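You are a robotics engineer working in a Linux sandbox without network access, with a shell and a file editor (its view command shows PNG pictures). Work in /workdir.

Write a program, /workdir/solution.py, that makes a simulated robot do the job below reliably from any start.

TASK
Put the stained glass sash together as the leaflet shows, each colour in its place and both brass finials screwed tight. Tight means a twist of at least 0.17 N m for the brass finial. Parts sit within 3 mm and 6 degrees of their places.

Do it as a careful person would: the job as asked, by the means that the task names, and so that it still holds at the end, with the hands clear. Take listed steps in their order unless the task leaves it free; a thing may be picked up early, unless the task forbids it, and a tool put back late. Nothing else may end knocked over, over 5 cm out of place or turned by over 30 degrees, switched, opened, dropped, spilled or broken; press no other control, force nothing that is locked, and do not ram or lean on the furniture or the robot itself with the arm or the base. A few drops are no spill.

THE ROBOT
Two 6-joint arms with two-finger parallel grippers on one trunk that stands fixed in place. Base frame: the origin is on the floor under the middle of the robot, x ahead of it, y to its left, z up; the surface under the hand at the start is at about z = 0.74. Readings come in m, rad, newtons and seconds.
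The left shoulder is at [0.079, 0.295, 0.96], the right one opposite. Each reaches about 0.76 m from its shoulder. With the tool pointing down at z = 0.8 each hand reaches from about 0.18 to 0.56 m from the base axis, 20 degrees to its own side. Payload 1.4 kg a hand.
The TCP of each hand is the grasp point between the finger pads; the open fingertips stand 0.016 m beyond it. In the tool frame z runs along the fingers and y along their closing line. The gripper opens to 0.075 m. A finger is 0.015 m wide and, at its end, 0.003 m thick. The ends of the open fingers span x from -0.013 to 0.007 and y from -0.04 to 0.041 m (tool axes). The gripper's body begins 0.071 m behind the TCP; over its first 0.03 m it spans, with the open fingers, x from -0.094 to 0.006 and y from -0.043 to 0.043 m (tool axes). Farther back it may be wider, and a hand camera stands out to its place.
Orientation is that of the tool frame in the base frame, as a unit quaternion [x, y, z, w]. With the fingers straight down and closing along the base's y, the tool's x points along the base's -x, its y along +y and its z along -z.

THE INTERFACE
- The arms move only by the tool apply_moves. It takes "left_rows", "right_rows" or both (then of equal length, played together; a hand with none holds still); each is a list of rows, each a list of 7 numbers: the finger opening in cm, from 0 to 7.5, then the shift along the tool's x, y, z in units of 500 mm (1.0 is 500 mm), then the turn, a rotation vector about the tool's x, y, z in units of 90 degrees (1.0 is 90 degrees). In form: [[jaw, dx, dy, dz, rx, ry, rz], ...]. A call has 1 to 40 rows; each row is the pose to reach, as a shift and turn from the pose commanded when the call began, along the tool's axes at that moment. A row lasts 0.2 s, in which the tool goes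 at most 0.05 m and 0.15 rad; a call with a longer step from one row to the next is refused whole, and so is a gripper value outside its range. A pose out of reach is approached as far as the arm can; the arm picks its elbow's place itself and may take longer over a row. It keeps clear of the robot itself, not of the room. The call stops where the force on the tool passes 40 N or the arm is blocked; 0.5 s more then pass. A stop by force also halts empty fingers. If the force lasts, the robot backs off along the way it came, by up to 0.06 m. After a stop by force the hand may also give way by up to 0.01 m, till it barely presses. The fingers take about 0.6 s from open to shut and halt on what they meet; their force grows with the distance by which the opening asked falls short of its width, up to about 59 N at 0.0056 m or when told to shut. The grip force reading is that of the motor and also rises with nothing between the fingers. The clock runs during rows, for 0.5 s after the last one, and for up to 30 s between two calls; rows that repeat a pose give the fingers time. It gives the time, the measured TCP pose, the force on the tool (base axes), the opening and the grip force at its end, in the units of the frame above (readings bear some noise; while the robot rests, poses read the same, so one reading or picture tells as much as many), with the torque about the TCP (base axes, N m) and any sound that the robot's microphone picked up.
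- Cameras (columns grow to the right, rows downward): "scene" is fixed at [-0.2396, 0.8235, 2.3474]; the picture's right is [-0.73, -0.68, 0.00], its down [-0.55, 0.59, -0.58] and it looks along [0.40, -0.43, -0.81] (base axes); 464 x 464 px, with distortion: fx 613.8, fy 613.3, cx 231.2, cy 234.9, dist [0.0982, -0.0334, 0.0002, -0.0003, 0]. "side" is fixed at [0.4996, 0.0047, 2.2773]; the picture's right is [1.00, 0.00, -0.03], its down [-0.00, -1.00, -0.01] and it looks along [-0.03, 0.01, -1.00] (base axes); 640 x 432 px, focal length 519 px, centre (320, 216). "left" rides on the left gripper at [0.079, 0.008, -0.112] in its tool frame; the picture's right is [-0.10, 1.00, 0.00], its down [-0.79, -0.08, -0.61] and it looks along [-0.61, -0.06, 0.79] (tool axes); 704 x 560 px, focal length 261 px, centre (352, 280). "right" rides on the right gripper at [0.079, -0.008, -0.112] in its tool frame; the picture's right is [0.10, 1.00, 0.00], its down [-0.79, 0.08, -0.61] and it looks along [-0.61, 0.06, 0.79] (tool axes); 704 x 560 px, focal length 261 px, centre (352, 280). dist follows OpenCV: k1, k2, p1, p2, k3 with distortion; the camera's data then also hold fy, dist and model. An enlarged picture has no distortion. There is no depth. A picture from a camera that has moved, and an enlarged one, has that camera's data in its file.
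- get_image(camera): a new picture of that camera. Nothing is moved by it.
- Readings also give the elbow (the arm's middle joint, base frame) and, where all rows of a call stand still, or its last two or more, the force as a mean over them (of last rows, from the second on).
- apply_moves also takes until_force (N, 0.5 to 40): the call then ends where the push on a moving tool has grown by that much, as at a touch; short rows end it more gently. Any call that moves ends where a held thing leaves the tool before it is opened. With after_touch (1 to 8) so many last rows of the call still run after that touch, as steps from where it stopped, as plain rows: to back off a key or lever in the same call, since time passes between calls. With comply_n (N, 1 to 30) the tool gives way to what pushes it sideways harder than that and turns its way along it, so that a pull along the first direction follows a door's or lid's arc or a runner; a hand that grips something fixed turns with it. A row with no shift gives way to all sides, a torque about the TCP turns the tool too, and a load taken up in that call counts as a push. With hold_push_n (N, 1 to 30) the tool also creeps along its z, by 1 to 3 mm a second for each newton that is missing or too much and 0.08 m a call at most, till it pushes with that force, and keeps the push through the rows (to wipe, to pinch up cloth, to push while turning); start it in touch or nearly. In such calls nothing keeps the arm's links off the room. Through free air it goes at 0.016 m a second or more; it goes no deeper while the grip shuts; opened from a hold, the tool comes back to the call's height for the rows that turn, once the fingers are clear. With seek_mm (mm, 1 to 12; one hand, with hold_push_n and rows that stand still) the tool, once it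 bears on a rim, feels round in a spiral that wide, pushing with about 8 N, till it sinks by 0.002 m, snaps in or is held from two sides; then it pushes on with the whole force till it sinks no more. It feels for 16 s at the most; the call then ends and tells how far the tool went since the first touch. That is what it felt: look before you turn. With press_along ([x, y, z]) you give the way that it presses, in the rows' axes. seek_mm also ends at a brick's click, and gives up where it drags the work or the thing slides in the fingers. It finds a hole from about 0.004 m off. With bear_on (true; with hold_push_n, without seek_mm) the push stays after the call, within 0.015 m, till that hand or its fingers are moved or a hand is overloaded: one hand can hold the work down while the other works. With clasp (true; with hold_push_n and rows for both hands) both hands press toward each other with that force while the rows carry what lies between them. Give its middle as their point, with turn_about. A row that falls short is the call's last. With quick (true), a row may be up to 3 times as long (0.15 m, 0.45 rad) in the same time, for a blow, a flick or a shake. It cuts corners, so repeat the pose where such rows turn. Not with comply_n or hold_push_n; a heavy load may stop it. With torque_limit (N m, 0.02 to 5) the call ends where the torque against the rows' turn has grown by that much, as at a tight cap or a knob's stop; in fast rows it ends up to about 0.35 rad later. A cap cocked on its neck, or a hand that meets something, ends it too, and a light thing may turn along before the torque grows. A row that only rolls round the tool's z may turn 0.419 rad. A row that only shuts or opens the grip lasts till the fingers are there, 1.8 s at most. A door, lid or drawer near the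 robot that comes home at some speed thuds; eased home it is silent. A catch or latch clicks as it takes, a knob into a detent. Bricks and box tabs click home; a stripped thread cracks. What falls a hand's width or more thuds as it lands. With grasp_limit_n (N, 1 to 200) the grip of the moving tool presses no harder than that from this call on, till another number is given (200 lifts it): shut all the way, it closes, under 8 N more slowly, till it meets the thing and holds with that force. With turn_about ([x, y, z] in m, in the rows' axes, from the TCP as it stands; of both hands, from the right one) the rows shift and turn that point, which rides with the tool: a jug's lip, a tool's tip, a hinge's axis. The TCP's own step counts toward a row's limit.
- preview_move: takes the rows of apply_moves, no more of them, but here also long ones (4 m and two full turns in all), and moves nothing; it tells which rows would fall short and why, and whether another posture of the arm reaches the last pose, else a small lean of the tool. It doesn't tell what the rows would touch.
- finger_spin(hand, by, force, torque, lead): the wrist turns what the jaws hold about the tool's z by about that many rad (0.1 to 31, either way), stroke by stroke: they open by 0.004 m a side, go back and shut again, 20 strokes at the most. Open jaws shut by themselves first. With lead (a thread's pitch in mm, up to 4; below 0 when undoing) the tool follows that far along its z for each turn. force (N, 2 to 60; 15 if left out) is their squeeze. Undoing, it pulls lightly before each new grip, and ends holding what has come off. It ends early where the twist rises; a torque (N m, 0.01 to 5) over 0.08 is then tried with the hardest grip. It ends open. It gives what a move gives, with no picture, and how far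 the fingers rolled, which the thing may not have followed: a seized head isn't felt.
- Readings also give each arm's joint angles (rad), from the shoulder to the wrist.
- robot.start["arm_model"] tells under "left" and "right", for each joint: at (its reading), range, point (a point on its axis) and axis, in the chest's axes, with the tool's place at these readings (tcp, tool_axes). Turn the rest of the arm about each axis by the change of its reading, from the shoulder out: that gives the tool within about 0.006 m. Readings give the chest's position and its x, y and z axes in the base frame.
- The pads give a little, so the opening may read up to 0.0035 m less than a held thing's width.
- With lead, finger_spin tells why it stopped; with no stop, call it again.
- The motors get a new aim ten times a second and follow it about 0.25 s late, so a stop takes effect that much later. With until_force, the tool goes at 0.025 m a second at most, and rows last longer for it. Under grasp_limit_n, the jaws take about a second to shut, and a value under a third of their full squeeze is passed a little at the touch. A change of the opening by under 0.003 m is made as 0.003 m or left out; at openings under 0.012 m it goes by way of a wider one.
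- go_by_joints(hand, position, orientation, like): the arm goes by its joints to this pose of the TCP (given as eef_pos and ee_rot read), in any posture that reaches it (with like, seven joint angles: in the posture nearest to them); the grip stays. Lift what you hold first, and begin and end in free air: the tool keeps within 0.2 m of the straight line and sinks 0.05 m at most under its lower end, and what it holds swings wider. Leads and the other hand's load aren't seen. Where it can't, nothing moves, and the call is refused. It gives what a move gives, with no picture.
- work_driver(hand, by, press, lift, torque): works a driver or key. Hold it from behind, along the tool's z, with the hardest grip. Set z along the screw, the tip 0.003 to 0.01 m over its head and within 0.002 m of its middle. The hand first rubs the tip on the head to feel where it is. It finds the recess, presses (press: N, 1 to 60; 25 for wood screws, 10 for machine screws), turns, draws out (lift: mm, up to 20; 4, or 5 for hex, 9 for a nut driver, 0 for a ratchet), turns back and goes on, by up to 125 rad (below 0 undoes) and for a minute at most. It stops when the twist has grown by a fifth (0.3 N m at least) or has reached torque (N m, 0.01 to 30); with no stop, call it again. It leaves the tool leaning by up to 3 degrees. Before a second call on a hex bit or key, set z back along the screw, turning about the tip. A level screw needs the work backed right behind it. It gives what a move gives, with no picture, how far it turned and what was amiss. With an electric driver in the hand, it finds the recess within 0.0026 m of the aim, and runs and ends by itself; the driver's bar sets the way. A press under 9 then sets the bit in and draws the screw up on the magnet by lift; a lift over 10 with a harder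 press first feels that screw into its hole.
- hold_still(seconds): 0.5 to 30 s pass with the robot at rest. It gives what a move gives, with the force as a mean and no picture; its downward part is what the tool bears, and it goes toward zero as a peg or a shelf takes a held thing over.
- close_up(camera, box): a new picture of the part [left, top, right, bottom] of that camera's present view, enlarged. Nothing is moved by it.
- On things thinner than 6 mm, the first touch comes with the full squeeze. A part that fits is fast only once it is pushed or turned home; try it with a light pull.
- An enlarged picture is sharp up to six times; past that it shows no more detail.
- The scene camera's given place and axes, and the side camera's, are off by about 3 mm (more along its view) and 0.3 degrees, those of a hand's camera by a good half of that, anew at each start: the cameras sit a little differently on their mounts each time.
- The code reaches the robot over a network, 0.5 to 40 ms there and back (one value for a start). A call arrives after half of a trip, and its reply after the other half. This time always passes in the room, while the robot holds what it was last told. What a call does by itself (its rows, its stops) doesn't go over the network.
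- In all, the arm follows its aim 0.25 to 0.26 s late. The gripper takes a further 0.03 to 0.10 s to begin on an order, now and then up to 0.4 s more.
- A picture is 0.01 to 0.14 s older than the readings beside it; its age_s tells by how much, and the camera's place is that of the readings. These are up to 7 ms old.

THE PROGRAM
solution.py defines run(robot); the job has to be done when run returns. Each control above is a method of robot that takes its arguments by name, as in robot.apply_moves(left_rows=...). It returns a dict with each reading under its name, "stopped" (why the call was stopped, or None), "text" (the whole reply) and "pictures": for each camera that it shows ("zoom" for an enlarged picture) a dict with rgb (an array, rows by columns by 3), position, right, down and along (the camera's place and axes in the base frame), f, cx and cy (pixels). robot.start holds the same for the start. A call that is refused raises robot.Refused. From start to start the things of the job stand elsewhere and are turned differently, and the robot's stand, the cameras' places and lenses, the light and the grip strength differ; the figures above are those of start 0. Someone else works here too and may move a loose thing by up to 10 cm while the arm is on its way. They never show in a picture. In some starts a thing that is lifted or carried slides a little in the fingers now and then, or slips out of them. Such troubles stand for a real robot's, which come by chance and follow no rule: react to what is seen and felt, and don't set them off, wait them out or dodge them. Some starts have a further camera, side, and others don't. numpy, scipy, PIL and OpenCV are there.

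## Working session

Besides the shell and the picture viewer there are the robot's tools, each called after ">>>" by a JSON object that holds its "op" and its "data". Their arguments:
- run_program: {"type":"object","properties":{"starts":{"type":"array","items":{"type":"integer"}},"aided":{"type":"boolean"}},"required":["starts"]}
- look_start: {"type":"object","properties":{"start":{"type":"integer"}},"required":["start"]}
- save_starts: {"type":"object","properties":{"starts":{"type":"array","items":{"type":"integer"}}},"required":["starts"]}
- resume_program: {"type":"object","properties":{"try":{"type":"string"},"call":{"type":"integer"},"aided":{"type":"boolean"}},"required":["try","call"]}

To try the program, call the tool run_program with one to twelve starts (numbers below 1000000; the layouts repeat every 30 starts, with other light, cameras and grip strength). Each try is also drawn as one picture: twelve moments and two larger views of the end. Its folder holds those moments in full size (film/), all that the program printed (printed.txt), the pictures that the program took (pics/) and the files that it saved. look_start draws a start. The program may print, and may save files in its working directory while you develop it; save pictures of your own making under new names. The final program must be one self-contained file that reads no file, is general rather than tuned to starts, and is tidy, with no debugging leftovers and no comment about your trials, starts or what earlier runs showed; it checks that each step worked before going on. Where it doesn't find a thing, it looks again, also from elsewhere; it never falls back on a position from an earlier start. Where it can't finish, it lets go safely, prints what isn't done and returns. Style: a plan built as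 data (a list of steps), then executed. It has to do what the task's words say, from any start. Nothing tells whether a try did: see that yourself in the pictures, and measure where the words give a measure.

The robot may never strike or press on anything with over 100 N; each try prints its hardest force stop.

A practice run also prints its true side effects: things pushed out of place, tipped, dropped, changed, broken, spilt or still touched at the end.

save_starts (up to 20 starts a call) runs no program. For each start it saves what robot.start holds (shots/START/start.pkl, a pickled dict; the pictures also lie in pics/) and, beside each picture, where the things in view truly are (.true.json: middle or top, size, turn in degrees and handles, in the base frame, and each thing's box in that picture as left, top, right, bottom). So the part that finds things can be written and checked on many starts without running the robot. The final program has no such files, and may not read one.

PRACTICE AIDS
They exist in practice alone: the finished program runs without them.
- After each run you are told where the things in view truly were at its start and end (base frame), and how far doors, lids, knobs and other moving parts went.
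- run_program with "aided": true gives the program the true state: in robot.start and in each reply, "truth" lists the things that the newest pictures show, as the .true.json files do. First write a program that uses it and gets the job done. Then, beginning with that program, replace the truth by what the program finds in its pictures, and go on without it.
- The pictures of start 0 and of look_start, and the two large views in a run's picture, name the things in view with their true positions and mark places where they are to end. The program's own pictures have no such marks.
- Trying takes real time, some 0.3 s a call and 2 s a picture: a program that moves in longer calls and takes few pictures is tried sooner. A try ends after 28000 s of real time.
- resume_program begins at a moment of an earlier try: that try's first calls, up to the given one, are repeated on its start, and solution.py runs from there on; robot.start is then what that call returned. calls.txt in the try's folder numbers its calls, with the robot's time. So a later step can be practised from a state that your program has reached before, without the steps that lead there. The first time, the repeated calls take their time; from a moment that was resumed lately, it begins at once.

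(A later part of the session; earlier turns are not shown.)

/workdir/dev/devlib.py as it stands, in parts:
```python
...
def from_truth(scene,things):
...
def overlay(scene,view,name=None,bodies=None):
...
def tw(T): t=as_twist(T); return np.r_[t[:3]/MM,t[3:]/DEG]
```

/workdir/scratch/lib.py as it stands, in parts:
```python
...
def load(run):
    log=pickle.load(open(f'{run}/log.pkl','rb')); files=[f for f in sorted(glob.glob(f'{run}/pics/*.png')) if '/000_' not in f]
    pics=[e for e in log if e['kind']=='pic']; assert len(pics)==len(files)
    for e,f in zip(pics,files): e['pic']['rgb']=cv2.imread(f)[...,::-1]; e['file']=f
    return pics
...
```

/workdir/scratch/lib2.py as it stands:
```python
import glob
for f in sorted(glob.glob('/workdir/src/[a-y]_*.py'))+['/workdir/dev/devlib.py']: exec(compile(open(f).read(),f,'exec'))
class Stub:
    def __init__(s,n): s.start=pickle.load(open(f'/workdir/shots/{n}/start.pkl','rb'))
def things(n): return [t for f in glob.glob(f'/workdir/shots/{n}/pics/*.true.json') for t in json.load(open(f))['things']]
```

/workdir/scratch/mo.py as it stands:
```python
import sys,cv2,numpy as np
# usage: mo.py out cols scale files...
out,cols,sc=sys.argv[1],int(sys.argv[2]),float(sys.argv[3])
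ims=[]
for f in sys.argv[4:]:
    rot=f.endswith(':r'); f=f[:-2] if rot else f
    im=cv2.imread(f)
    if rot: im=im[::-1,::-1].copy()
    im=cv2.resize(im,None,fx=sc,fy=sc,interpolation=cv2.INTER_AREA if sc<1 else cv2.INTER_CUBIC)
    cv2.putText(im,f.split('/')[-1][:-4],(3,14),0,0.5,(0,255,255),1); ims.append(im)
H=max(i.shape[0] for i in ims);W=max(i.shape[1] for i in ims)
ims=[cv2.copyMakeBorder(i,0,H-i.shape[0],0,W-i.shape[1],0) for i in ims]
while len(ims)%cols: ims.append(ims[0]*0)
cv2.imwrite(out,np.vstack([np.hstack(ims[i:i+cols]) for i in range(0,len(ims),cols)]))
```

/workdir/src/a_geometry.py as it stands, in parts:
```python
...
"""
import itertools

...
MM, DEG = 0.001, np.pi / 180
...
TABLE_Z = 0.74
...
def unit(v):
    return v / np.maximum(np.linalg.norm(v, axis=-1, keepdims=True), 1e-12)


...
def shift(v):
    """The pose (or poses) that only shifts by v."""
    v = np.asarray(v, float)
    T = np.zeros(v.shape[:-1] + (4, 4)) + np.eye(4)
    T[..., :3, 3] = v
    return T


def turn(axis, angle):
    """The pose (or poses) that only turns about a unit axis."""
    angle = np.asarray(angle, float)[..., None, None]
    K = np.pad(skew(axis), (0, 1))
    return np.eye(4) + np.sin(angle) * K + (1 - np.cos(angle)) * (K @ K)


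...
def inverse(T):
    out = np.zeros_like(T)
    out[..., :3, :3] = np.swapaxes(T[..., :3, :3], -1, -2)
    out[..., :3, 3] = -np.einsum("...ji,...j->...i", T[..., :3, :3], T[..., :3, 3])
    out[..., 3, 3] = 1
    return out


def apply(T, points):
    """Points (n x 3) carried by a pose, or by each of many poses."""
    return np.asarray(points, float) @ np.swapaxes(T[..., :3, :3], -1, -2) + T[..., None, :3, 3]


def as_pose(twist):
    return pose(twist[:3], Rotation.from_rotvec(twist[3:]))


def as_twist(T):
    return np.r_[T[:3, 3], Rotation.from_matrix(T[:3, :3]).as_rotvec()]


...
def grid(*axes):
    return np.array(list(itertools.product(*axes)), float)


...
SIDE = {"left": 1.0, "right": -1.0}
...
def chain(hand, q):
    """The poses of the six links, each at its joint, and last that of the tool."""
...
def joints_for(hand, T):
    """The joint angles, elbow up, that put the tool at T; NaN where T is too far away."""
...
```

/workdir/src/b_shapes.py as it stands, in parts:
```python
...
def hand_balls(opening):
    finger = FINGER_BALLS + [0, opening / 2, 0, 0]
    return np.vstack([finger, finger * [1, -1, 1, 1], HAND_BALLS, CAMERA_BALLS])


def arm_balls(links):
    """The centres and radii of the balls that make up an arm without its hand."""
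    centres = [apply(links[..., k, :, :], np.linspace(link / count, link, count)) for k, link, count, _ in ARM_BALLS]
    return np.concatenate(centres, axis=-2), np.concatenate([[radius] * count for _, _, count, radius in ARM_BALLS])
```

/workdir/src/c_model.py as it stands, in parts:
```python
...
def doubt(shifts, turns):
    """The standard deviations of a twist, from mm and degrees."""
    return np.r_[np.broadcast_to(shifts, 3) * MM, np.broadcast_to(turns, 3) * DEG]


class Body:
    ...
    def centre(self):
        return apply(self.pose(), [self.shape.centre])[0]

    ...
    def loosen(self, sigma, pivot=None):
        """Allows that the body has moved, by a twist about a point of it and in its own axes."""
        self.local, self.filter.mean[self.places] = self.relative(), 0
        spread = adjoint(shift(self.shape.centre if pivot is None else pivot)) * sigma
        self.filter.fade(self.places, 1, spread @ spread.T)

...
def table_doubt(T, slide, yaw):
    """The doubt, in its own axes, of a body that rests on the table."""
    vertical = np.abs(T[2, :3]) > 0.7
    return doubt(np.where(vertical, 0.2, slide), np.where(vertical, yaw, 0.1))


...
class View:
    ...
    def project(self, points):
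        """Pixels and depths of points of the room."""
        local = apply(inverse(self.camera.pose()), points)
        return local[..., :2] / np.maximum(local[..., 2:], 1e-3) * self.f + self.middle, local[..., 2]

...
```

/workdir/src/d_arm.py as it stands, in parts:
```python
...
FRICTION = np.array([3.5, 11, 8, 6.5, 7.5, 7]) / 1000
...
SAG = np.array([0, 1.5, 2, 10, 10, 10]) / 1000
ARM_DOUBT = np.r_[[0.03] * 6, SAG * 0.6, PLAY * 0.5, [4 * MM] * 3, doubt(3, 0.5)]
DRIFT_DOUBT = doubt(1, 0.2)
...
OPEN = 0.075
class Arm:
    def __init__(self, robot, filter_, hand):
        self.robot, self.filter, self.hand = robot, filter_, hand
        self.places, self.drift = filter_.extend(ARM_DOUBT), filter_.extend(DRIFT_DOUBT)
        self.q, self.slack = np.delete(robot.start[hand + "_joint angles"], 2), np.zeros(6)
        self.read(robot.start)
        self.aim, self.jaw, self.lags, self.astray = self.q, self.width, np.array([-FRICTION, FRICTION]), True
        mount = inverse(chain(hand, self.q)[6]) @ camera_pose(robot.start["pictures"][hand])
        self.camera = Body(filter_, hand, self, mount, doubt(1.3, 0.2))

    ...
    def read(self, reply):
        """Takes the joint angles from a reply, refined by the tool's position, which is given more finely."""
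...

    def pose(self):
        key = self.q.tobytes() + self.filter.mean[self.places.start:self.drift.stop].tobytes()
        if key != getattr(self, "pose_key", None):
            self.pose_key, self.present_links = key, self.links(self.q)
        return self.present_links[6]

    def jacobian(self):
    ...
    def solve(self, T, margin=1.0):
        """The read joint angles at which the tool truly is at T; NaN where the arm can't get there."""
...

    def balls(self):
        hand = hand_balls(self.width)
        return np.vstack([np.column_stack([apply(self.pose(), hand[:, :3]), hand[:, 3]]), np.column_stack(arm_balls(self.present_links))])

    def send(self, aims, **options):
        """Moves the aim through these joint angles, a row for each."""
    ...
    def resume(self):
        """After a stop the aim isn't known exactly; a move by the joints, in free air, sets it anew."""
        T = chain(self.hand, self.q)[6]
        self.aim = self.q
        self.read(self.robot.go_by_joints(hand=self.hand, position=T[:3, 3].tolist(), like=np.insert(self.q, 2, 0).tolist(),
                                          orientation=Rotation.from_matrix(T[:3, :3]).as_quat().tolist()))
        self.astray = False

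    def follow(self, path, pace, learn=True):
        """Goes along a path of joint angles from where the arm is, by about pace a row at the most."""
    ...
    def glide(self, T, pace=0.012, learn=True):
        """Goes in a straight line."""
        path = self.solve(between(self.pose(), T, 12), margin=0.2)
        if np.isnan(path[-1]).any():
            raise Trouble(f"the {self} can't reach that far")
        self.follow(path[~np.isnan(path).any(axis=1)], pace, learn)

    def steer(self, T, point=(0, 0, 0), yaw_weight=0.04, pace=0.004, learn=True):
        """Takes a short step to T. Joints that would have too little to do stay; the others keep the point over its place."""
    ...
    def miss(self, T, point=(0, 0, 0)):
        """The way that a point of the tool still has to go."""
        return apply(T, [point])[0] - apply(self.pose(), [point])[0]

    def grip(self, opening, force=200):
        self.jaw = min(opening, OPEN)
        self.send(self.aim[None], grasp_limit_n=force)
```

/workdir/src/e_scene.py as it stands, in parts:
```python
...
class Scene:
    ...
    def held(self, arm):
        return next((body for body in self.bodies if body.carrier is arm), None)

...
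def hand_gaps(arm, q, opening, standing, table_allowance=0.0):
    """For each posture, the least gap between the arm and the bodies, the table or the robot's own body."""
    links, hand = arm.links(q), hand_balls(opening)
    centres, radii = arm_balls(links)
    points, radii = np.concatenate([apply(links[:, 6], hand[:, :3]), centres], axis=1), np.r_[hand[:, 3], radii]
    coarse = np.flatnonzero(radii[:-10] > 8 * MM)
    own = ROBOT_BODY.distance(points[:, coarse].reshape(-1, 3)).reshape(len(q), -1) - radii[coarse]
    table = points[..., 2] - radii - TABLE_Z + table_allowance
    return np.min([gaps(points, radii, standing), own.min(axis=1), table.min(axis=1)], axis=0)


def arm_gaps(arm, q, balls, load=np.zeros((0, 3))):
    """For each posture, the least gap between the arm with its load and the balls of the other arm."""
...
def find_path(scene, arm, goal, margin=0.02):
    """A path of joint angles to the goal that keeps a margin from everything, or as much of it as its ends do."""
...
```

```bash
cd /workdir; sed -i 's/\[4 \* MM\] \* 3, doubt(3, 0.5)\]/[8 * MM, 3 * MM, 3 * MM], doubt(3, 0.5)]/' src/d_arm.py
cat > src/g_grasps.py <<'E'


# ---------------------------------------------------------------------------------------------------------------------
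# Grasps: poses of the tool in a part's axes, and whether an arm can take them.

class Grasps:
    """Families of grasps, each: points (mm), yaws, tilts and leans (degrees), the part's width, and a cost."""

    def __init__(self, *families):
        poses, rows = [], []
        for family in families:
            point, (yaw, tilt, lean) = np.split(np.array([[*p, *angles] for p in family["points"] for angles in grid(
                family.get("yaws", (0, 180)), family["tilts"], family.get("leans", [0]))]), [3], axis=1)[0], (0, 0, 0)
E
cat > src/g_grasps.py <<'E'


# ---------------------------------------------------------------------------------------------------------------------
# Grasps: poses of the tool in a part's axes, and whether an arm can take them.

Grasps = namedtuple("Grasps", "poses widths costs")
FINGERTIP = np.array([1.5, 0, 16]) * MM


def grasp_family(width, points, tilts, yaws=(0, 180), leans=(0,), best_tilt=0, by=FINGERTIP, cost=0.0):
    """Grasps that bring the tool's point 'by' to one of the points; a tilt turns the fingers away from the camera."""
    point, (yaw, tilt, lean) = np.repeat(points, len(yaws) * len(tilts) * len(leans), axis=0), np.tile(grid(yaws, tilts, leans).T, len(points))
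    poses = shift(point * MM) @ turn(Z, yaw * DEG) @ turn(X, lean * DEG) @ turn(Y, np.pi - tilt * DEG) @ shift(-by)
    return Grasps(poses, np.full(len(poses), width * MM), cost + ((tilt - best_tilt) / 45) ** 2 + (lean / 10) ** 2)


def joined(*families):
    return Grasps(*map(np.concatenate, zip(*families)))


def make_grasps():
    pads = np.zeros(3)
    stiles = grid((-134.5, 134.5), [0], (70, 105, 140))
    pane = grasp_family(4, grid(np.arange(-24, 25, 4), [0], [54]), np.arange(-15, 31, 5))
    return {
        "upright": joined(*[grasp_family(width, grid([0], [0], (110, 125, 138)), np.arange(-55, 56, 10), yaws, best_tilt=25, by=pads, cost=cost)
                            for width, yaws, cost in ((24, (0, 180), 0), (20, (90, 270), 0.1))]),
        "cross bar": grasp_family(20, grid(np.arange(-20, 21, 5), [0], [6]), np.arange(-30, 51, 5)),
        "head rail": grasp_family(30, grid(np.arange(-90, 91, 15), [0], [6]), np.arange(-20, 41, 10)),
        "frame": joined(grasp_family(40, grid(np.arange(-45, 46, 15), [0], [12]), np.arange(-10, 31, 10), leans=(-10, -5, 0, 5, 10)),
                        grasp_family(27, stiles, np.arange(0, 71, 10), (90, 270), best_tilt=30, by=pads, cost=1),
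                        grasp_family(24, stiles, np.arange(0, 71, 10), best_tilt=30, by=pads, cost=1.5)),
        "rack": grasp_family(19.8, grid((-20, 0, 20), (-RACK_PITCH, 0, RACK_PITCH), [9.5]), np.arange(-20, 31, 10), leans=(-10, -5, 0, 5, 10)),
        **{name + " pane": pane for name in GLASS}}


GRASPS = make_grasps()
LEEWAY = 0.016
E
sed -i 's/^import itertools/import itertools\nfrom collections import namedtuple/' src/a_geometry.py
cat > src/h_hands.py <<'E'


# ---------------------------------------------------------------------------------------------------------------------
# Looking and moving about.

REST = np.array([-0.5, -0.25, 0.95, 1.45, np.pi / 2, 0])


class Hands:
    def __init__(self, robot):
        self.robot, self.scene = robot, Scene(robot)
        self.arms = self.scene.arms

    def picture(self, camera, points=None, border=0.02):
        """A view from a camera, enlarged to the points and a border round them."""
        whole = View(self.robot.start["pictures"][camera.kind], camera)
        if points is not None:
            pixels, depths = whole.project(points)
            reach = border * whole.f / max(depths.min(), 0.05)
            low, high = pixels.min(axis=0) - reach, pixels.max(axis=0) + reach
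            size = whole.size * np.clip(np.max((high - low) / whole.size), 1 / 6, 1)
            corner = np.clip((low + high - size) / 2, 0, whole.size - size)
        if points is None or size[0] > 0.8 * whole.size[0] and camera.carrier:
            reply, name = self.robot.get_image(camera=camera.kind), camera.kind
        else:
            reply, name = self.robot.close_up(camera=camera.kind, box=np.r_[corner, corner + size].astype(int).tolist()), "zoom"
        for arm in self.arms:
            if arm.hand + "_eef_pos" in reply:
                arm.read(reply)
        return View(reply["pictures"][name], camera)

    def travel(self, arm, goal):
        """Goes to a posture through free air; the other arm makes way if it has to."""
        other = self.scene.other(arm)
        if arm.astray:
            arm.resume()
        if arm_gaps(arm, goal[None], other.balls())[0] < 0.035 and not self.scene.held(other):
            other.follow(find_path(self.scene, other, REST), 0.035)
        arm.follow(find_path(self.scene, arm, goal), 0.025 if self.scene.held(arm) else 0.035)

    def watch(self, arm, target, busy=None, distances=(0.2, 0.26, 0.33), avoid=()):
        """Brings a hand's camera to where it sees the target, clear of the other arm in its busy postures."""
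        scene, other = self.scene, self.scene.other(arm)
        heading, dip, distance, roll = grid(np.arange(0, 360, 20) * DEG, np.array([20, 35, 50, 70]) * DEG, distances, (-0.9, 0, 0.9)).T
        eyes = shift(target) @ turn(Z, heading) @ turn(Y, np.pi / 2 + dip) @ shift(-distance[:, None] * Z)
        q = arm.solve(eyes @ turn(Z, roll) @ turn(Y, 14 * DEG) @ shift(-arm.camera.local[:3, 3]), margin=2)
        cost = 6 * distance + 0.25 * np.linalg.norm(q - arm.q, axis=1)
        for direction in avoid:
            cost += 2 * (eyes[:, :3, 2] @ direction) ** 2
        balls = np.vstack([other.balls(posture) for posture in ([other.q] if busy is None else busy)])
        standing = scene.poses()
        for k in np.argsort(cost)[:np.isfinite(cost).sum()]:
            if hand_gaps(arm, q[k][None], OPEN, standing)[0] > 0.025 and arm_gaps(arm, q[k][None], balls)[0] > 0.05:
                self.travel(arm, q[k])
                return True
        return False
E
python - <<'E'
p='/workdir/src/d_arm.py'; s=open(p).read()
s=s.replace("""    def balls(self):
        hand = hand_balls(self.width)
        return np.vstack([np.column_stack([apply(self.pose(), hand[:, :3]), hand[:, 3]]), np.column_stack(arm_balls(self.present_links))])
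""","""    def balls(self, q=None):
        \"\"\"The balls that make up the arm as it stands, or in another posture.\"\"\"
        hand, links = hand_balls(self.width), self.present() if q is None else self.links(q)
        return np.vstack([np.column_stack([apply(links[6], hand[:, :3]), hand[:, 3]]), np.column_stack(arm_balls(links))])
""")
s=s.replace("""    def pose(self):
        key = self.q.tobytes() + self.filter.mean[self.places.start:self.drift.stop].tobytes()
        if key != getattr(self, "pose_key", None):
            self.pose_key, self.present_links = key, self.links(self.q)
        return self.present_links[6]
""","""    def present(self):
        \"\"\"The true poses of the links as the arm stands.\"\"\"
        key = self.q.tobytes() + self.filter.mean[self.places.start:self.drift.stop].tobytes()
        if key not in self.remembered:
            self.remembered = {key: self.links(self.q)}
        return self.remembered[key]

    def pose(self):
        return self.present()[6]
""")
s=s.replace("self.present_links","self.present()")
s=s.replace("self.robot, self.filter, self.hand = robot, filter_, hand","self.robot, self.filter, self.hand, self.remembered = robot, filter_, hand, {}")
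open(p,'w').write(s)
E
cat > dev/ex5.py <<'E'
def run(robot):
    H=Hands(robot); sc=H.scene; from_truth(sc,robot.start['truth']); L,R=sc.arms; n=[0]
    def look(arm,pts=None,bodies=None,save=False):
        v=H.picture(arm.camera,pts); s=fit(sc,[v],bodies or sc.bodies); n[0]+=1
        if save: overlay(sc,v,f'o{n[0]:02d}.jpg')
        return s
    F=sc.all('frame')[0]
    for a in sc.arms:
        a.resume(); a.follow([REST],.035); look(a); H.watch(a,F.centre(),distances=(.35,)); look(a,save=True); H.travel(a,REST)
    print([k for k in H.robot.get_image(camera='left') if 'right' not in k])
    G=GRASPS['frame']; st=sc.poses()
    for width in (.027,.024,.040):
        T=F.pose()@G.poses; back=shift(.05*unit(Z-T[:,:3,2]))@T
        q=L.solve(T); qb=L.solve(back); ql=L.solve(shift(.05*Z)@T)
        ok=np.flatnonzero(~np.isnan(q+qb+ql).any(1)&np.isclose(G.widths,width))
        if len(ok): ok=ok[(hand_gaps(L,q[ok],width+.02,sc.poses())>.002)&(hand_gaps(L,qb[ok],width+.02,sc.poses())>.005)]
        print(width,len(ok))
        if not len(ok): continue
        k=ok[np.argmin(G.costs[ok])]; print('grasp',tw(G.poses[k]))
        H.watch(R,F.centre(),busy=[q[k],qb[k]],distances=(.33,))
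        L.grip(width+.02); H.travel(L,qb[k]); look(L); look(R); T=F.pose()@G.poses[k]
        print('arrive',tw(inverse(back[k])@L.pose()))
        L.glide(shift(.012*unit(Z-T[:3,2]))@T); look(L); T=F.pose()@G.poses[k]
        for i in range(3): L.steer(T); print('  miss',L.miss(T)*1000,tw(inverse(T)@L.pose())[3:])
        L.grip(0); print('w',L.width,L.reply['left_gripper_force'],'F',robot.hold_still(seconds=1)['left_mean force'])
        F.put(L,inverse(L.pose())@F.pose(),doubt(1,1)); T0=L.pose()
        for h in (.015,.03,.05):
            L.glide(shift(h*Z)@T0); L.glide(shift(h*Z)@T0); F.loosen(doubt(5,4)); s=look(R,save=True)
            print(h,s.get(F),'tool',tw(inverse(T0)@L.pose()),'frame',tw(F.pose())[:3],'tilt',np.degrees(F.pose()[2,:2]),robot.hold_still(seconds=1)['left_mean force'])
        L.glide(shift(-.002*Z)@T0); L.grip(width+.02); T=F.pose(); yaw=np.arctan2(T[1,0],T[0,0]); T=shift([*T[:2,3],TABLE_Z])@turn(Z,yaw)
        F.put(None,T,table_doubt(T,5,3)); look(R); L.glide(shift(.05*unit(Z-T0[:3,2]))@T0); look(L); print('lags',L.lags*1000)
    H.travel(L,REST)
E
cat > dev/build.sh <<'E'
#!/bin/sh
# usage: build.sh [extra files]  -> solution.py
cd /workdir; if [ $# -eq 0 ]; then cat src/[a-z]_*.py > solution.py; else cat src/[a-z]_*.py dev/devlib.py "$@" > solution.py; fi; python -m py_compile solution.py
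E
chmod +x dev/build.sh; dev/build.sh dev/ex5.py; python -c "
exec(open('/workdir/src/a_geometry.py').read())
print(chain('left',np.array([-0.5, -0.25, 0.95, 1.45, np.pi / 2, 0]))[:,:3,3].round(2))"
```

```text
[[0.06 0.3  0.96]
 [0.08 0.31 0.96]
 [0.02 0.28 1.22]
 [0.12 0.33 1.44]
 [0.17 0.36 1.4 ]
 [0.17 0.36 1.4 ]
 [0.27 0.42 1.27]]
```

>>> {"op": "run_program", "data": {"starts": [0], "aided": true}}

```text
start 0: the program crashed; ended at 1 s after 1 calls; force stops 0; side effects: none; picture: runs/009_start0/film.png
truly, at the start (base frame, m): sash frame middle [0.514, 0.026, 0.837], turned -90.0 degrees; upright bar middle [0.339, 0.453, 0.828], turned -82.0 degrees; upright bar middle [0.408, 0.463, 0.828], turned -82.0 degrees; blue pane middle [0.57, 0.29, 0.778], turned -81.0 degrees; red pane middle [0.584, -0.26, 0.778], turned -108.0 degrees; blue pane middle [0.47, -0.223, 0.778], turned -108.0 degrees; yellow pane middle [0.527, -0.241, 0.778], turned -108.0 degrees; green pane middle [0.689, 0.308, 0.778], turned -81.0 degrees; yellow pane middle [0.629, 0.299, 0.778], turned -81.0 degrees; cross bar middle [0.371, 0.339, 0.747], turned -109.0 degrees; cross bar middle [0.444, 0.11, 0.747], turned -98.0 degrees; cross bar middle [0.625, 0.071, 0.747], turned 34.0 degrees; head rail middle [0.359, -0.072, 0.75], turned 94.0 degrees; brass finial middle [0.377, 0.179, 0.752], turned -73.0 degrees; brass finial middle [0.615, -0.045, 0.752], turned -154.0 degrees; mullion block middle [0.374, 0.458, 0.751], turned -82.0 degrees
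truly, at the end (base frame, m): sash frame middle [0.514, 0.026, 0.837], turned -90.0 degrees; upright bar middle [0.339, 0.453, 0.828], turned -82.0 degrees; upright bar middle [0.408, 0.463, 0.828], turned -82.0 degrees; blue pane middle [0.57, 0.29, 0.778], turned -81.0 degrees; red pane middle [0.584, -0.26, 0.778], turned -108.0 degrees; blue pane middle [0.47, -0.223, 0.778], turned -108.0 degrees; yellow pane middle [0.527, -0.241, 0.778], turned -108.0 degrees; green pane middle [0.689, 0.308, 0.778], turned -81.0 degrees; yellow pane middle [0.629, 0.299, 0.778], turned -81.0 degrees; cross bar middle [0.371, 0.339, 0.747], turned -109.0 degrees; cross bar middle [0.444, 0.11, 0.747], turned -98.0 degrees; cross bar middle [0.625, 0.071, 0.747], turned 34.0 degrees; head rail middle [0.359, -0.072, 0.75], turned 94.0 degrees; brass finial middle [0.377, 0.179, 0.752], turned -73.0 degrees; brass finial middle [0.615, -0.045, 0.752], turned -154.0 degrees; mullion block middle [0.374, 0.458, 0.751], turned -82.0 degrees
Traceback (most recent call last):
  File "solution.py", line 974, in run
    a.resume(); a.follow([REST],.035); look(a); H.watch(a,F.centre(),distances=(.35,)); look(a,save=True); H.travel(a,REST)
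                ~~~~~~~~^^^^^^^^^^^^^
  File "solution.py", line 660, in follow
    self.send(np.array([(self.aim + aims[0]) / 2] * (np.abs(aims[0] - self.aim).max() > 0.05) + aims))
                       ~~~~~~~~~~~~~~~~~~~~~~~~~~~^~~~~~~~~~~~~~~~~~~~~~~~~~~~~~~~~~~~~~~~~~~
TypeError: can't multiply sequence by non-int of type 'numpy.bool'
```

```bash
cd /workdir; python - <<'E'
p='/workdir/src/d_arm.py'; s=open(p).read()
s=s.replace("self.send(np.array([(self.aim + aims[0]) / 2] * (np.abs(aims[0] - self.aim).max() > 0.05) + aims))","self.send(np.array(aims))")
open(p,'w').write(s)
p='/workdir/src/h_hands.py'; s=open(p).read()
s=s.replace("REST = np.array([-0.5, -0.25, 0.95, 1.45, np.pi / 2, 0])","REST = np.array([-0.6, -0.1, 1.3, 1.45, np.pi / 2, 0])")
open(p,'w').write(s)
E
cat > dev/mock.py <<'E'
class Mock:
    class Refused(Exception): pass
    def __init__(s,n):
        s.start=pickle.load(open(f'/workdir/shots/{n}/start.pkl','rb')); s.start['truth']=things(n)
        s.q={h:np.delete(s.start[h+'_joint angles'],2) for h in SIDE}; s.w={h:.075 for h in SIDE}; s.calls=0; s.rows=0; s.pics=0; s.width_of=lambda h:0.02
    def reply(s,**k):
        s.calls+=1; r=dict(stopped=None,text='',t=0,**k)
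        for h in SIDE:
            r[h+'_joint angles']=np.insert(s.q[h],2,0).tolist(); r[h+'_eef_pos']=chain(h,s.q[h])[6,:3,3].tolist(); r[h+'_grip_width']=s.w[h]
            r[h+'_gripper_force']=0; r[h+'_mean force']=r[h+'_wrist_force']=r[h+'_wrist_torque']=[0,0,0]
        return r
    def apply_moves(s,left_rows=None,right_rows=None,**k):
        for h,rows in (('left',left_rows),('right',right_rows)):
            if rows is None: continue
            assert 1<=len(rows)<=40; T0=chain(h,s.q[h])[6]; P=T0; s.rows+=len(rows)
            for r in rows:
                assert 0<=r[0]<=7.5
                T=T0@as_pose(np.array(r[1:])*np.repeat([.5,np.pi/2],3)); d=as_twist(inverse(P)@T); P=T
                assert np.linalg.norm(d[:3])<=.05 and (np.linalg.norm(d[3:])<=.15 or np.linalg.norm(d[3:5])<1e-3 and abs(d[5])<.419),d
            s.q[h]=joints_for(h,T); assert not np.isnan(s.q[h]).any(); s.w[h]=r[0]/100 if r[0]>0 else s.width_of(h)
        return s.reply()
    def go_by_joints(s,hand,position,orientation,like): s.q[hand]=joints_for(hand,pose(position,Rotation.from_quat(orientation))); return s.reply()
    def hold_still(s,seconds): return s.reply()
    def finger_spin(s,**k): r=s.reply(); r['stopped']='tight'; return r
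    def get_image(s,camera): s.pics+=1; return s.reply(pictures={camera:s.start['pictures'][camera]})
    def close_up(s,camera,box): s.pics+=1; return s.reply(pictures={'zoom':s.start['pictures'][camera]})
def fit(scene,views,bodies): return {b:.6 for b in bodies}
def overlay(*a,**k): pass
FRICTION*=1e-3
E
cat > scratch/m1.py <<'E'
exec(open('/workdir/scratch/lib2.py').read())
for f in ['/workdir/dev/mock.py',sys.argv[1]]: exec(compile(open(f).read(),f,'exec'))
t=time.time(); m=Mock(int(sys.argv[2])); run(m); print(m.calls,m.rows,m.pics,time.time()-t)
E
OMP_NUM_THREADS=1 python scratch/m1.py dev/ex5.py 0 2>&1 | tail -12;  dev/build.sh dev/ex5.py
```

```text
['stopped', 'text', 't', 'pictures', 'left_joint angles', 'left_eef_pos', 'left_grip_width', 'left_gripper_force', 'left_mean force', 'left_wrist_force', 'left_wrist_torque']
0.027 0
0.024 0
0.04 0
12 29 5 0.1974472999572754
```

```bash
cd /workdir; cat > scratch/t4.py <<'E'
exec(open('/workdir/scratch/lib2.py').read())
sc=Scene(Stub(0)); from_truth(sc,things(0)); L,R=sc.arms; F=sc.all('frame')[0]; G=GRASPS['frame']
T=F.pose()@G.poses; q=L.solve(T); ok=np.flatnonzero(~np.isnan(q).any(1)); print(len(q),len(ok),G.widths[ok])
print(hand_gaps(L,q[ok],.047,sc.poses())*1000); print(hand_gaps(L,q[ok],.047,{})*1000)
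E
python scratch/t4.py
```

```text
542 196 [0.04 0.04 0.04 0.04 0.04 0.04 0.04 0.04 0.04 0.04 0.04 0.04 0.04 0.04 0.04 0.04 0.04 0.04 0.04 0.04 0.04 0.04 0.04 0.04 0.04 0.04 0.04 0.04 0.04 0.04 0.04 0.04 0.04 0.04 0.04 0.04 0.04 0.04 0.04
 0.04 0.04 0.04 0.04 0.04 0.04 0.04 0.04 0.04 0.04 0.04 0.04 0.04 0.04 0.04 0.04 0.04 0.04 0.04 0.04 0.04 0.04 0.04 0.04 0.04 0.04 0.04 0.04 0.04 0.04 0.04 0.04 0.04 0.04 0.04 0.04 0.04 0.04 0.04
 0.04 0.04 0.04 0.04 0.04 0.04 0.04 0.04 0.04 0.04 0.04 0.04 0.04 0.04 0.04 0.04 0.04 0.04 0.04 0.04 0.04 0.04 0.04 0.04 0.04 0.04 0.04 0.04 0.04 0.04 0.04 0.04 0.04 0.04 0.04 0.04 0.04 0.04 0.04
 0.04 0.04 0.04 0.03 0.03 0.03 0.03 0.03 0.03 0.03 0.03 0.03 0.03 0.03 0.03 0.03 0.03 0.03 0.03 0.03 0.03 0.03 0.03 0.03 0.03 0.03 0.03 0.03 0.03 0.03 0.03 0.03 0.03 0.03 0.03 0.03 0.03 0.02 0.02
 0.02 0.02 0.02 0.02 0.02 0.02 0.02 0.02 0.02 0.02 0.02 0.02 0.02 0.02 0.02 0.02 0.02 0.02 0.02 0.02 0.02 0.02 0.02 0.02 0.02 0.02 0.02 0.02 0.02 0.02 0.02 0.02 0.02 0.02 0.02 0.02 0.02 0.02 0.02
 0.02]
[-52.93 -48.67 -51.59 -54.11 -46.57 -49.69 -52.43 -54.93 -44.13 -47.36 -50.21 -52.84 -55.25 -44.84 -47.64 -50.27 -52.72 -54.94 -53.11 -50.93 -48.55 -46.04 -43.42 -53.75 -51.32 -48.7  -45.92 -42.83
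 -45.17 -52.89 -51.57 -54.15 -49.7  -52.47 -55.   -47.43 -50.3  -52.94 -55.35 -45.   -47.81 -50.43 -52.87 -55.09 -53.23 -51.05 -48.68 -46.16 -43.53 -53.81 -51.38 -48.76 -45.95 -51.46 -54.17 -49.66
 -52.51 -55.05 -47.47 -50.38 -53.03 -55.45 -45.14 -47.97 -50.59 -53.02 -55.23 -53.36 -51.17 -48.8  -46.28 -43.62 -45.94 -54.15 -49.48 -52.52 -55.1  -47.43 -50.44 -53.11 -55.54 -45.23 -48.11 -50.74
 -53.16 -55.37 -53.49 -51.3  -48.93 -46.4  -43.68 -54.04 -52.49 -55.13 -50.48 -53.18 -55.62 -45.18 -48.24 -50.87 -53.3  -55.5  -46.51 -52.37 -55.15 -50.48 -53.23 -55.7  -48.34 -51.   -53.43 -55.64
 -55.12 -50.36 -53.27 -55.76 -48.4  -51.11 -53.55 -55.76 -43.55 -50.17 -55.94 -60.8  -64.34 -64.75 -65.41 -62.48 -43.18 -51.22 -57.75 -63.32 -63.57 -62.37 -62.41 -63.98 -51.69 -59.05 -64.73 -62.07
 -60.68 -60.3  -61.05 -58.81 -59.55 -59.28 -58.06 -58.74 -60.46 -60.72 -59.89 -61.06 -61.99 -61.66 -50.16 -51.09 -51.63 -51.7  -51.24 -50.22 -48.66 -46.55 -50.53 -50.15 -49.24 -50.95 -52.14 -52.94
 -53.25 -53.02 -52.2  -50.78 -48.7  -51.91 -51.24 -50.01 -51.1  -52.61 -53.69 -54.29 -54.33 -53.77 -52.57 -50.64 -52.75 -51.74 -50.09 -53.52 -53.54 -52.67 -54.22 -54.86 -54.41 -54.48 -55.95 -56.07]
[-52.93 -48.67 -51.59 -54.11 -46.57 -49.69 -52.43 -54.93 -44.13 -47.36 -50.21 -52.84 -55.25 -44.84 -47.64 -50.27 -52.72 -54.94 -53.11 -50.93 -48.55 -46.04 -43.42 -53.75 -51.32 -48.7  -45.92 -42.83
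 -45.17 -52.89 -51.57 -54.15 -49.7  -52.47 -55.   -47.43 -50.3  -52.94 -55.35 -45.   -47.81 -50.43 -52.87 -55.09 -53.23 -51.05 -48.68 -46.16 -43.53 -53.81 -51.38 -48.76 -45.95 -51.46 -54.17 -49.66
 -52.51 -55.05 -47.47 -50.38 -53.03 -55.45 -45.14 -47.97 -50.59 -53.02 -55.23 -53.36 -51.17 -48.8  -46.28 -43.62 -45.94 -54.15 -49.48 -52.52 -55.1  -47.43 -50.44 -53.11 -55.54 -45.23 -48.11 -50.74
 -53.16 -55.37 -53.49 -51.3  -48.93 -46.4  -43.68 -54.04 -52.49 -55.13 -50.48 -53.18 -55.62 -45.18 -48.24 -50.87 -53.3  -55.5  -46.51 -52.37 -55.15 -50.48 -53.23 -55.7  -48.34 -51.   -53.43 -55.64
 -55.12 -50.36 -53.27 -55.76 -48.4  -51.11 -53.55 -55.76 -43.55 -50.17 -55.94 -60.8  -64.34 -64.75 -65.41 -62.48 -43.18 -51.22 -57.75 -63.32 -63.57 -62.37 -62.41 -63.98 -51.69 -59.05 -64.73 -62.07
 -60.68 -60.3  -61.05 -58.81 -59.55 -59.28 -58.06 -58.74 -60.46 -60.72 -59.89 -61.06 -61.99 -61.66 -50.16 -51.09 -51.63 -51.7  -51.24 -50.22 -48.66 -46.55 -50.53 -50.15 -49.24 -50.95 -52.14 -52.94
 -53.25 -53.02 -52.2  -50.78 -48.7  -51.91 -51.24 -50.01 -51.1  -52.61 -53.69 -54.29 -54.33 -53.77 -52.57 -50.64 -52.75 -51.74 -50.09 -53.52 -53.54 -52.67 -54.22 -54.86 -54.41 -54.48 -55.95 -56.07]
```

```bash
cd /workdir; sed -i 's/coarse = np.flatnonzero(radii\[:-10\] > 8 \* MM)/coarse = np.flatnonzero((hand[:, 3] > 8 * MM) | (hand[:, 2] > 0.012))/' src/e_scene.py; OMP_NUM_THREADS=1 python scratch/m1.py dev/ex5.py 0 2>&1 | tail -22;  dev/build.sh dev/ex5.py
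```

```text
  miss [ 0.16 -0.05  0.  ] [-0.2  -0.   -0.18]
  miss [ 0.16 -0.05  0.  ] [-0.2  -0.   -0.18]
w 0.02 0 F [0, 0, 0]
0.015 0.6 tool [ -7.4    0.05 -13.    -0.01   0.02   0.  ] frame [513.86  26.05 754.95] tilt [-0.01 -0.02] [0, 0, 0]
0.03 0.6 tool [-14.91   0.07 -26.    -0.01   0.02   0.  ] frame [513.87  26.05 769.96] tilt [-0.01 -0.02] [0, 0, 0]
0.05 0.6 tool [-24.92   0.1  -43.33  -0.     0.02   0.  ] frame [513.88  26.04 789.97] tilt [-0.01 -0.02] [0, 0, 0]
lags [[-0.   -0.   -0.   -0.   -0.   -0.  ]
 [ 0.    0.01  0.    0.    0.    0.  ]]
0.024 16
grasp [-134.5    0.   140.     0.   150.     0. ]
arrive [-1.47 -0.68  0.94  0.12  0.15  0.12]
  miss [ 0.24 -0.04 -0.12] [ 0.07 -0.03 -0.01]
  miss [ 0.24 -0.04 -0.12] [ 0.07 -0.03 -0.01]
  miss [ 0.24 -0.04 -0.12] [ 0.07 -0.03 -0.01]
w 0.02 0 F [0, 0, 0]
0.015 0.6 tool [ -7.5   -0.1  -13.     0.01   0.    -0.01] frame [513.73  26.07 755.  ] tilt [-0.   -0.02] [0, 0, 0]
0.03 0.6 tool [-15.01  -0.11 -26.     0.01   0.    -0.01] frame [513.74  26.07 770.01] tilt [-0.   -0.01] [0, 0, 0]
0.05 0.6 tool [-25.03  -0.13 -43.33   0.01   0.    -0.01] frame [513.75  26.07 790.03] tilt [-0.   -0.01] [0, 0, 0]
lags [[-0.   -0.01 -0.   -0.   -0.   -0.  ]
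 [ 0.    0.    0.01  0.    0.    0.  ]]
0.04 0
68 248 21 0.7617242336273193
```

>>> {"op": "run_program", "data": {"starts": [0], "aided": true}}

```text
start 0: the program crashed; ended at 60 s after 42 calls; force stops 0; side effects: none; picture: runs/010_start0/film.png
truly, at the start (base frame, m): sash frame middle [0.514, 0.026, 0.837], turned -90.0 degrees; upright bar middle [0.339, 0.453, 0.828], turned -82.0 degrees; upright bar middle [0.408, 0.463, 0.828], turned -82.0 degrees; blue pane middle [0.57, 0.29, 0.778], turned -81.0 degrees; red pane middle [0.584, -0.26, 0.778], turned -108.0 degrees; blue pane middle [0.47, -0.223, 0.778], turned -108.0 degrees; yellow pane middle [0.527, -0.241, 0.778], turned -108.0 degrees; green pane middle [0.689, 0.308, 0.778], turned -81.0 degrees; yellow pane middle [0.629, 0.299, 0.778], turned -81.0 degrees; cross bar middle [0.371, 0.339, 0.747], turned -109.0 degrees; cross bar middle [0.444, 0.11, 0.747], turned -98.0 degrees; cross bar middle [0.625, 0.071, 0.747], turned 34.0 degrees; head rail middle [0.359, -0.072, 0.75], turned 94.0 degrees; brass finial middle [0.377, 0.179, 0.752], turned -73.0 degrees; brass finial middle [0.615, -0.045, 0.752], turned -154.0 degrees; mullion block middle [0.374, 0.458, 0.751], turned -82.0 degrees
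truly, at the end (base frame, m): sash frame middle [0.503, 0.026, 0.837], turned -90.0 degrees; upright bar middle [0.339, 0.453, 0.828], turned -82.0 degrees; upright bar middle [0.408, 0.463, 0.828], turned -82.0 degrees; blue pane middle [0.57, 0.29, 0.778], turned -81.0 degrees; red pane middle [0.584, -0.26, 0.778], turned -108.0 degrees; blue pane middle [0.47, -0.223, 0.778], turned -108.0 degrees; yellow pane middle [0.527, -0.241, 0.778], turned -108.0 degrees; green pane middle [0.689, 0.308, 0.778], turned -81.0 degrees; yellow pane middle [0.629, 0.299, 0.778], turned -81.0 degrees; cross bar middle [0.371, 0.339, 0.747], turned -109.0 degrees; cross bar middle [0.444, 0.11, 0.747], turned -98.0 degrees; cross bar middle [0.625, 0.071, 0.747], turned 34.0 degrees; head rail middle [0.359, -0.072, 0.75], turned 94.0 degrees; brass finial middle [0.377, 0.179, 0.752], turned -73.0 degrees; brass finial middle [0.615, -0.045, 0.752], turned -154.0 degrees; pane rack middle [0.629, 0.299, 0.75], turned -81.0 degrees
['stopped', 'text', 'taken', 'truth', 'pictures']
0.027 14
grasp [-134.5     0.    140.   -110.4   110.4    29.58]
arrive [-3.01 -0.02 -3.1   0.   -0.38  0.07]
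  miss [ 0.15 -0.15 -0.18] [0.03 0.02 0.02]
  miss [ 0.15 -0.15 -0.18] [0.03 0.02 0.02]
  miss [ 0.15 -0.15 -0.18] [0.03 0.02 0.02]
w 0.0269 58.9 F [-0.48, -1.09, 2.31]
0.015 0.6455879294924027 tool [ 0.36  1.99 -7.3  -0.61  1.41 -0.08] frame [506.94  29.8  743.37] tilt [-0.72 -1.73] [1.68, -0.73, -4.48]
0.03 0.6402695161505295 tool [ -1.03   5.36 -18.92  -1.65   2.78   1.14] frame [497.71  38.65 749.64] tilt [-2.68 -3.13] [0.56, 0.3, -5.77]
0.05 0.6505190876075356 tool [-11.03   8.63 -39.11  -2.66   2.87   1.12] frame [496.87  44.42 769.93] tilt [-3.7  -3.14] [0.88, -0.43, -5.71]
lags [[ -3.34 -34.34 -21.7  -15.04 -12.43  -6.26]
 [  3.22  14.57  10.19  -1.15   6.64  16.68]]
0.024 13
grasp [-134.5    0.   140.     0.   150.     0. ]
Traceback (most recent call last):
  File "solution.py", line 986, in run
    L.grip(width+.02); H.travel(L,qb[k]); look(L); look(R); T=F.pose()@G.poses[k]
                       ~~~~~~~~^^^^^^^^^
  File "solution.py", line 921, in travel
    arm.follow(find_path(self.scene, arm, goal), 0.025 if self.scene.held(arm) else 0.035)
               ~~~~~~~~~^^^^^^^^^^^^^^^^^^^^^^^
  File "solution.py", line 844, in find_path
    raise Trouble(f"the {arm} finds no free way")
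<run_path>.Trouble: the left hand finds no free way
```

```bash
cd /workdir/runs/010_start0; ls; python ../../scratch/mo.py /workdir/scratch/a.png 3 0.75 o0[24].jpg o08.jpg o10.jpg $(ls pics/*left.png | tail -1) $(ls pics/*right.png | tail -1)
```

```text
calls.txt
film
film.png
o02.jpg
o04.jpg
o08.jpg
o09.jpg
o10.jpg
pics
printed.txt
solution.py
```

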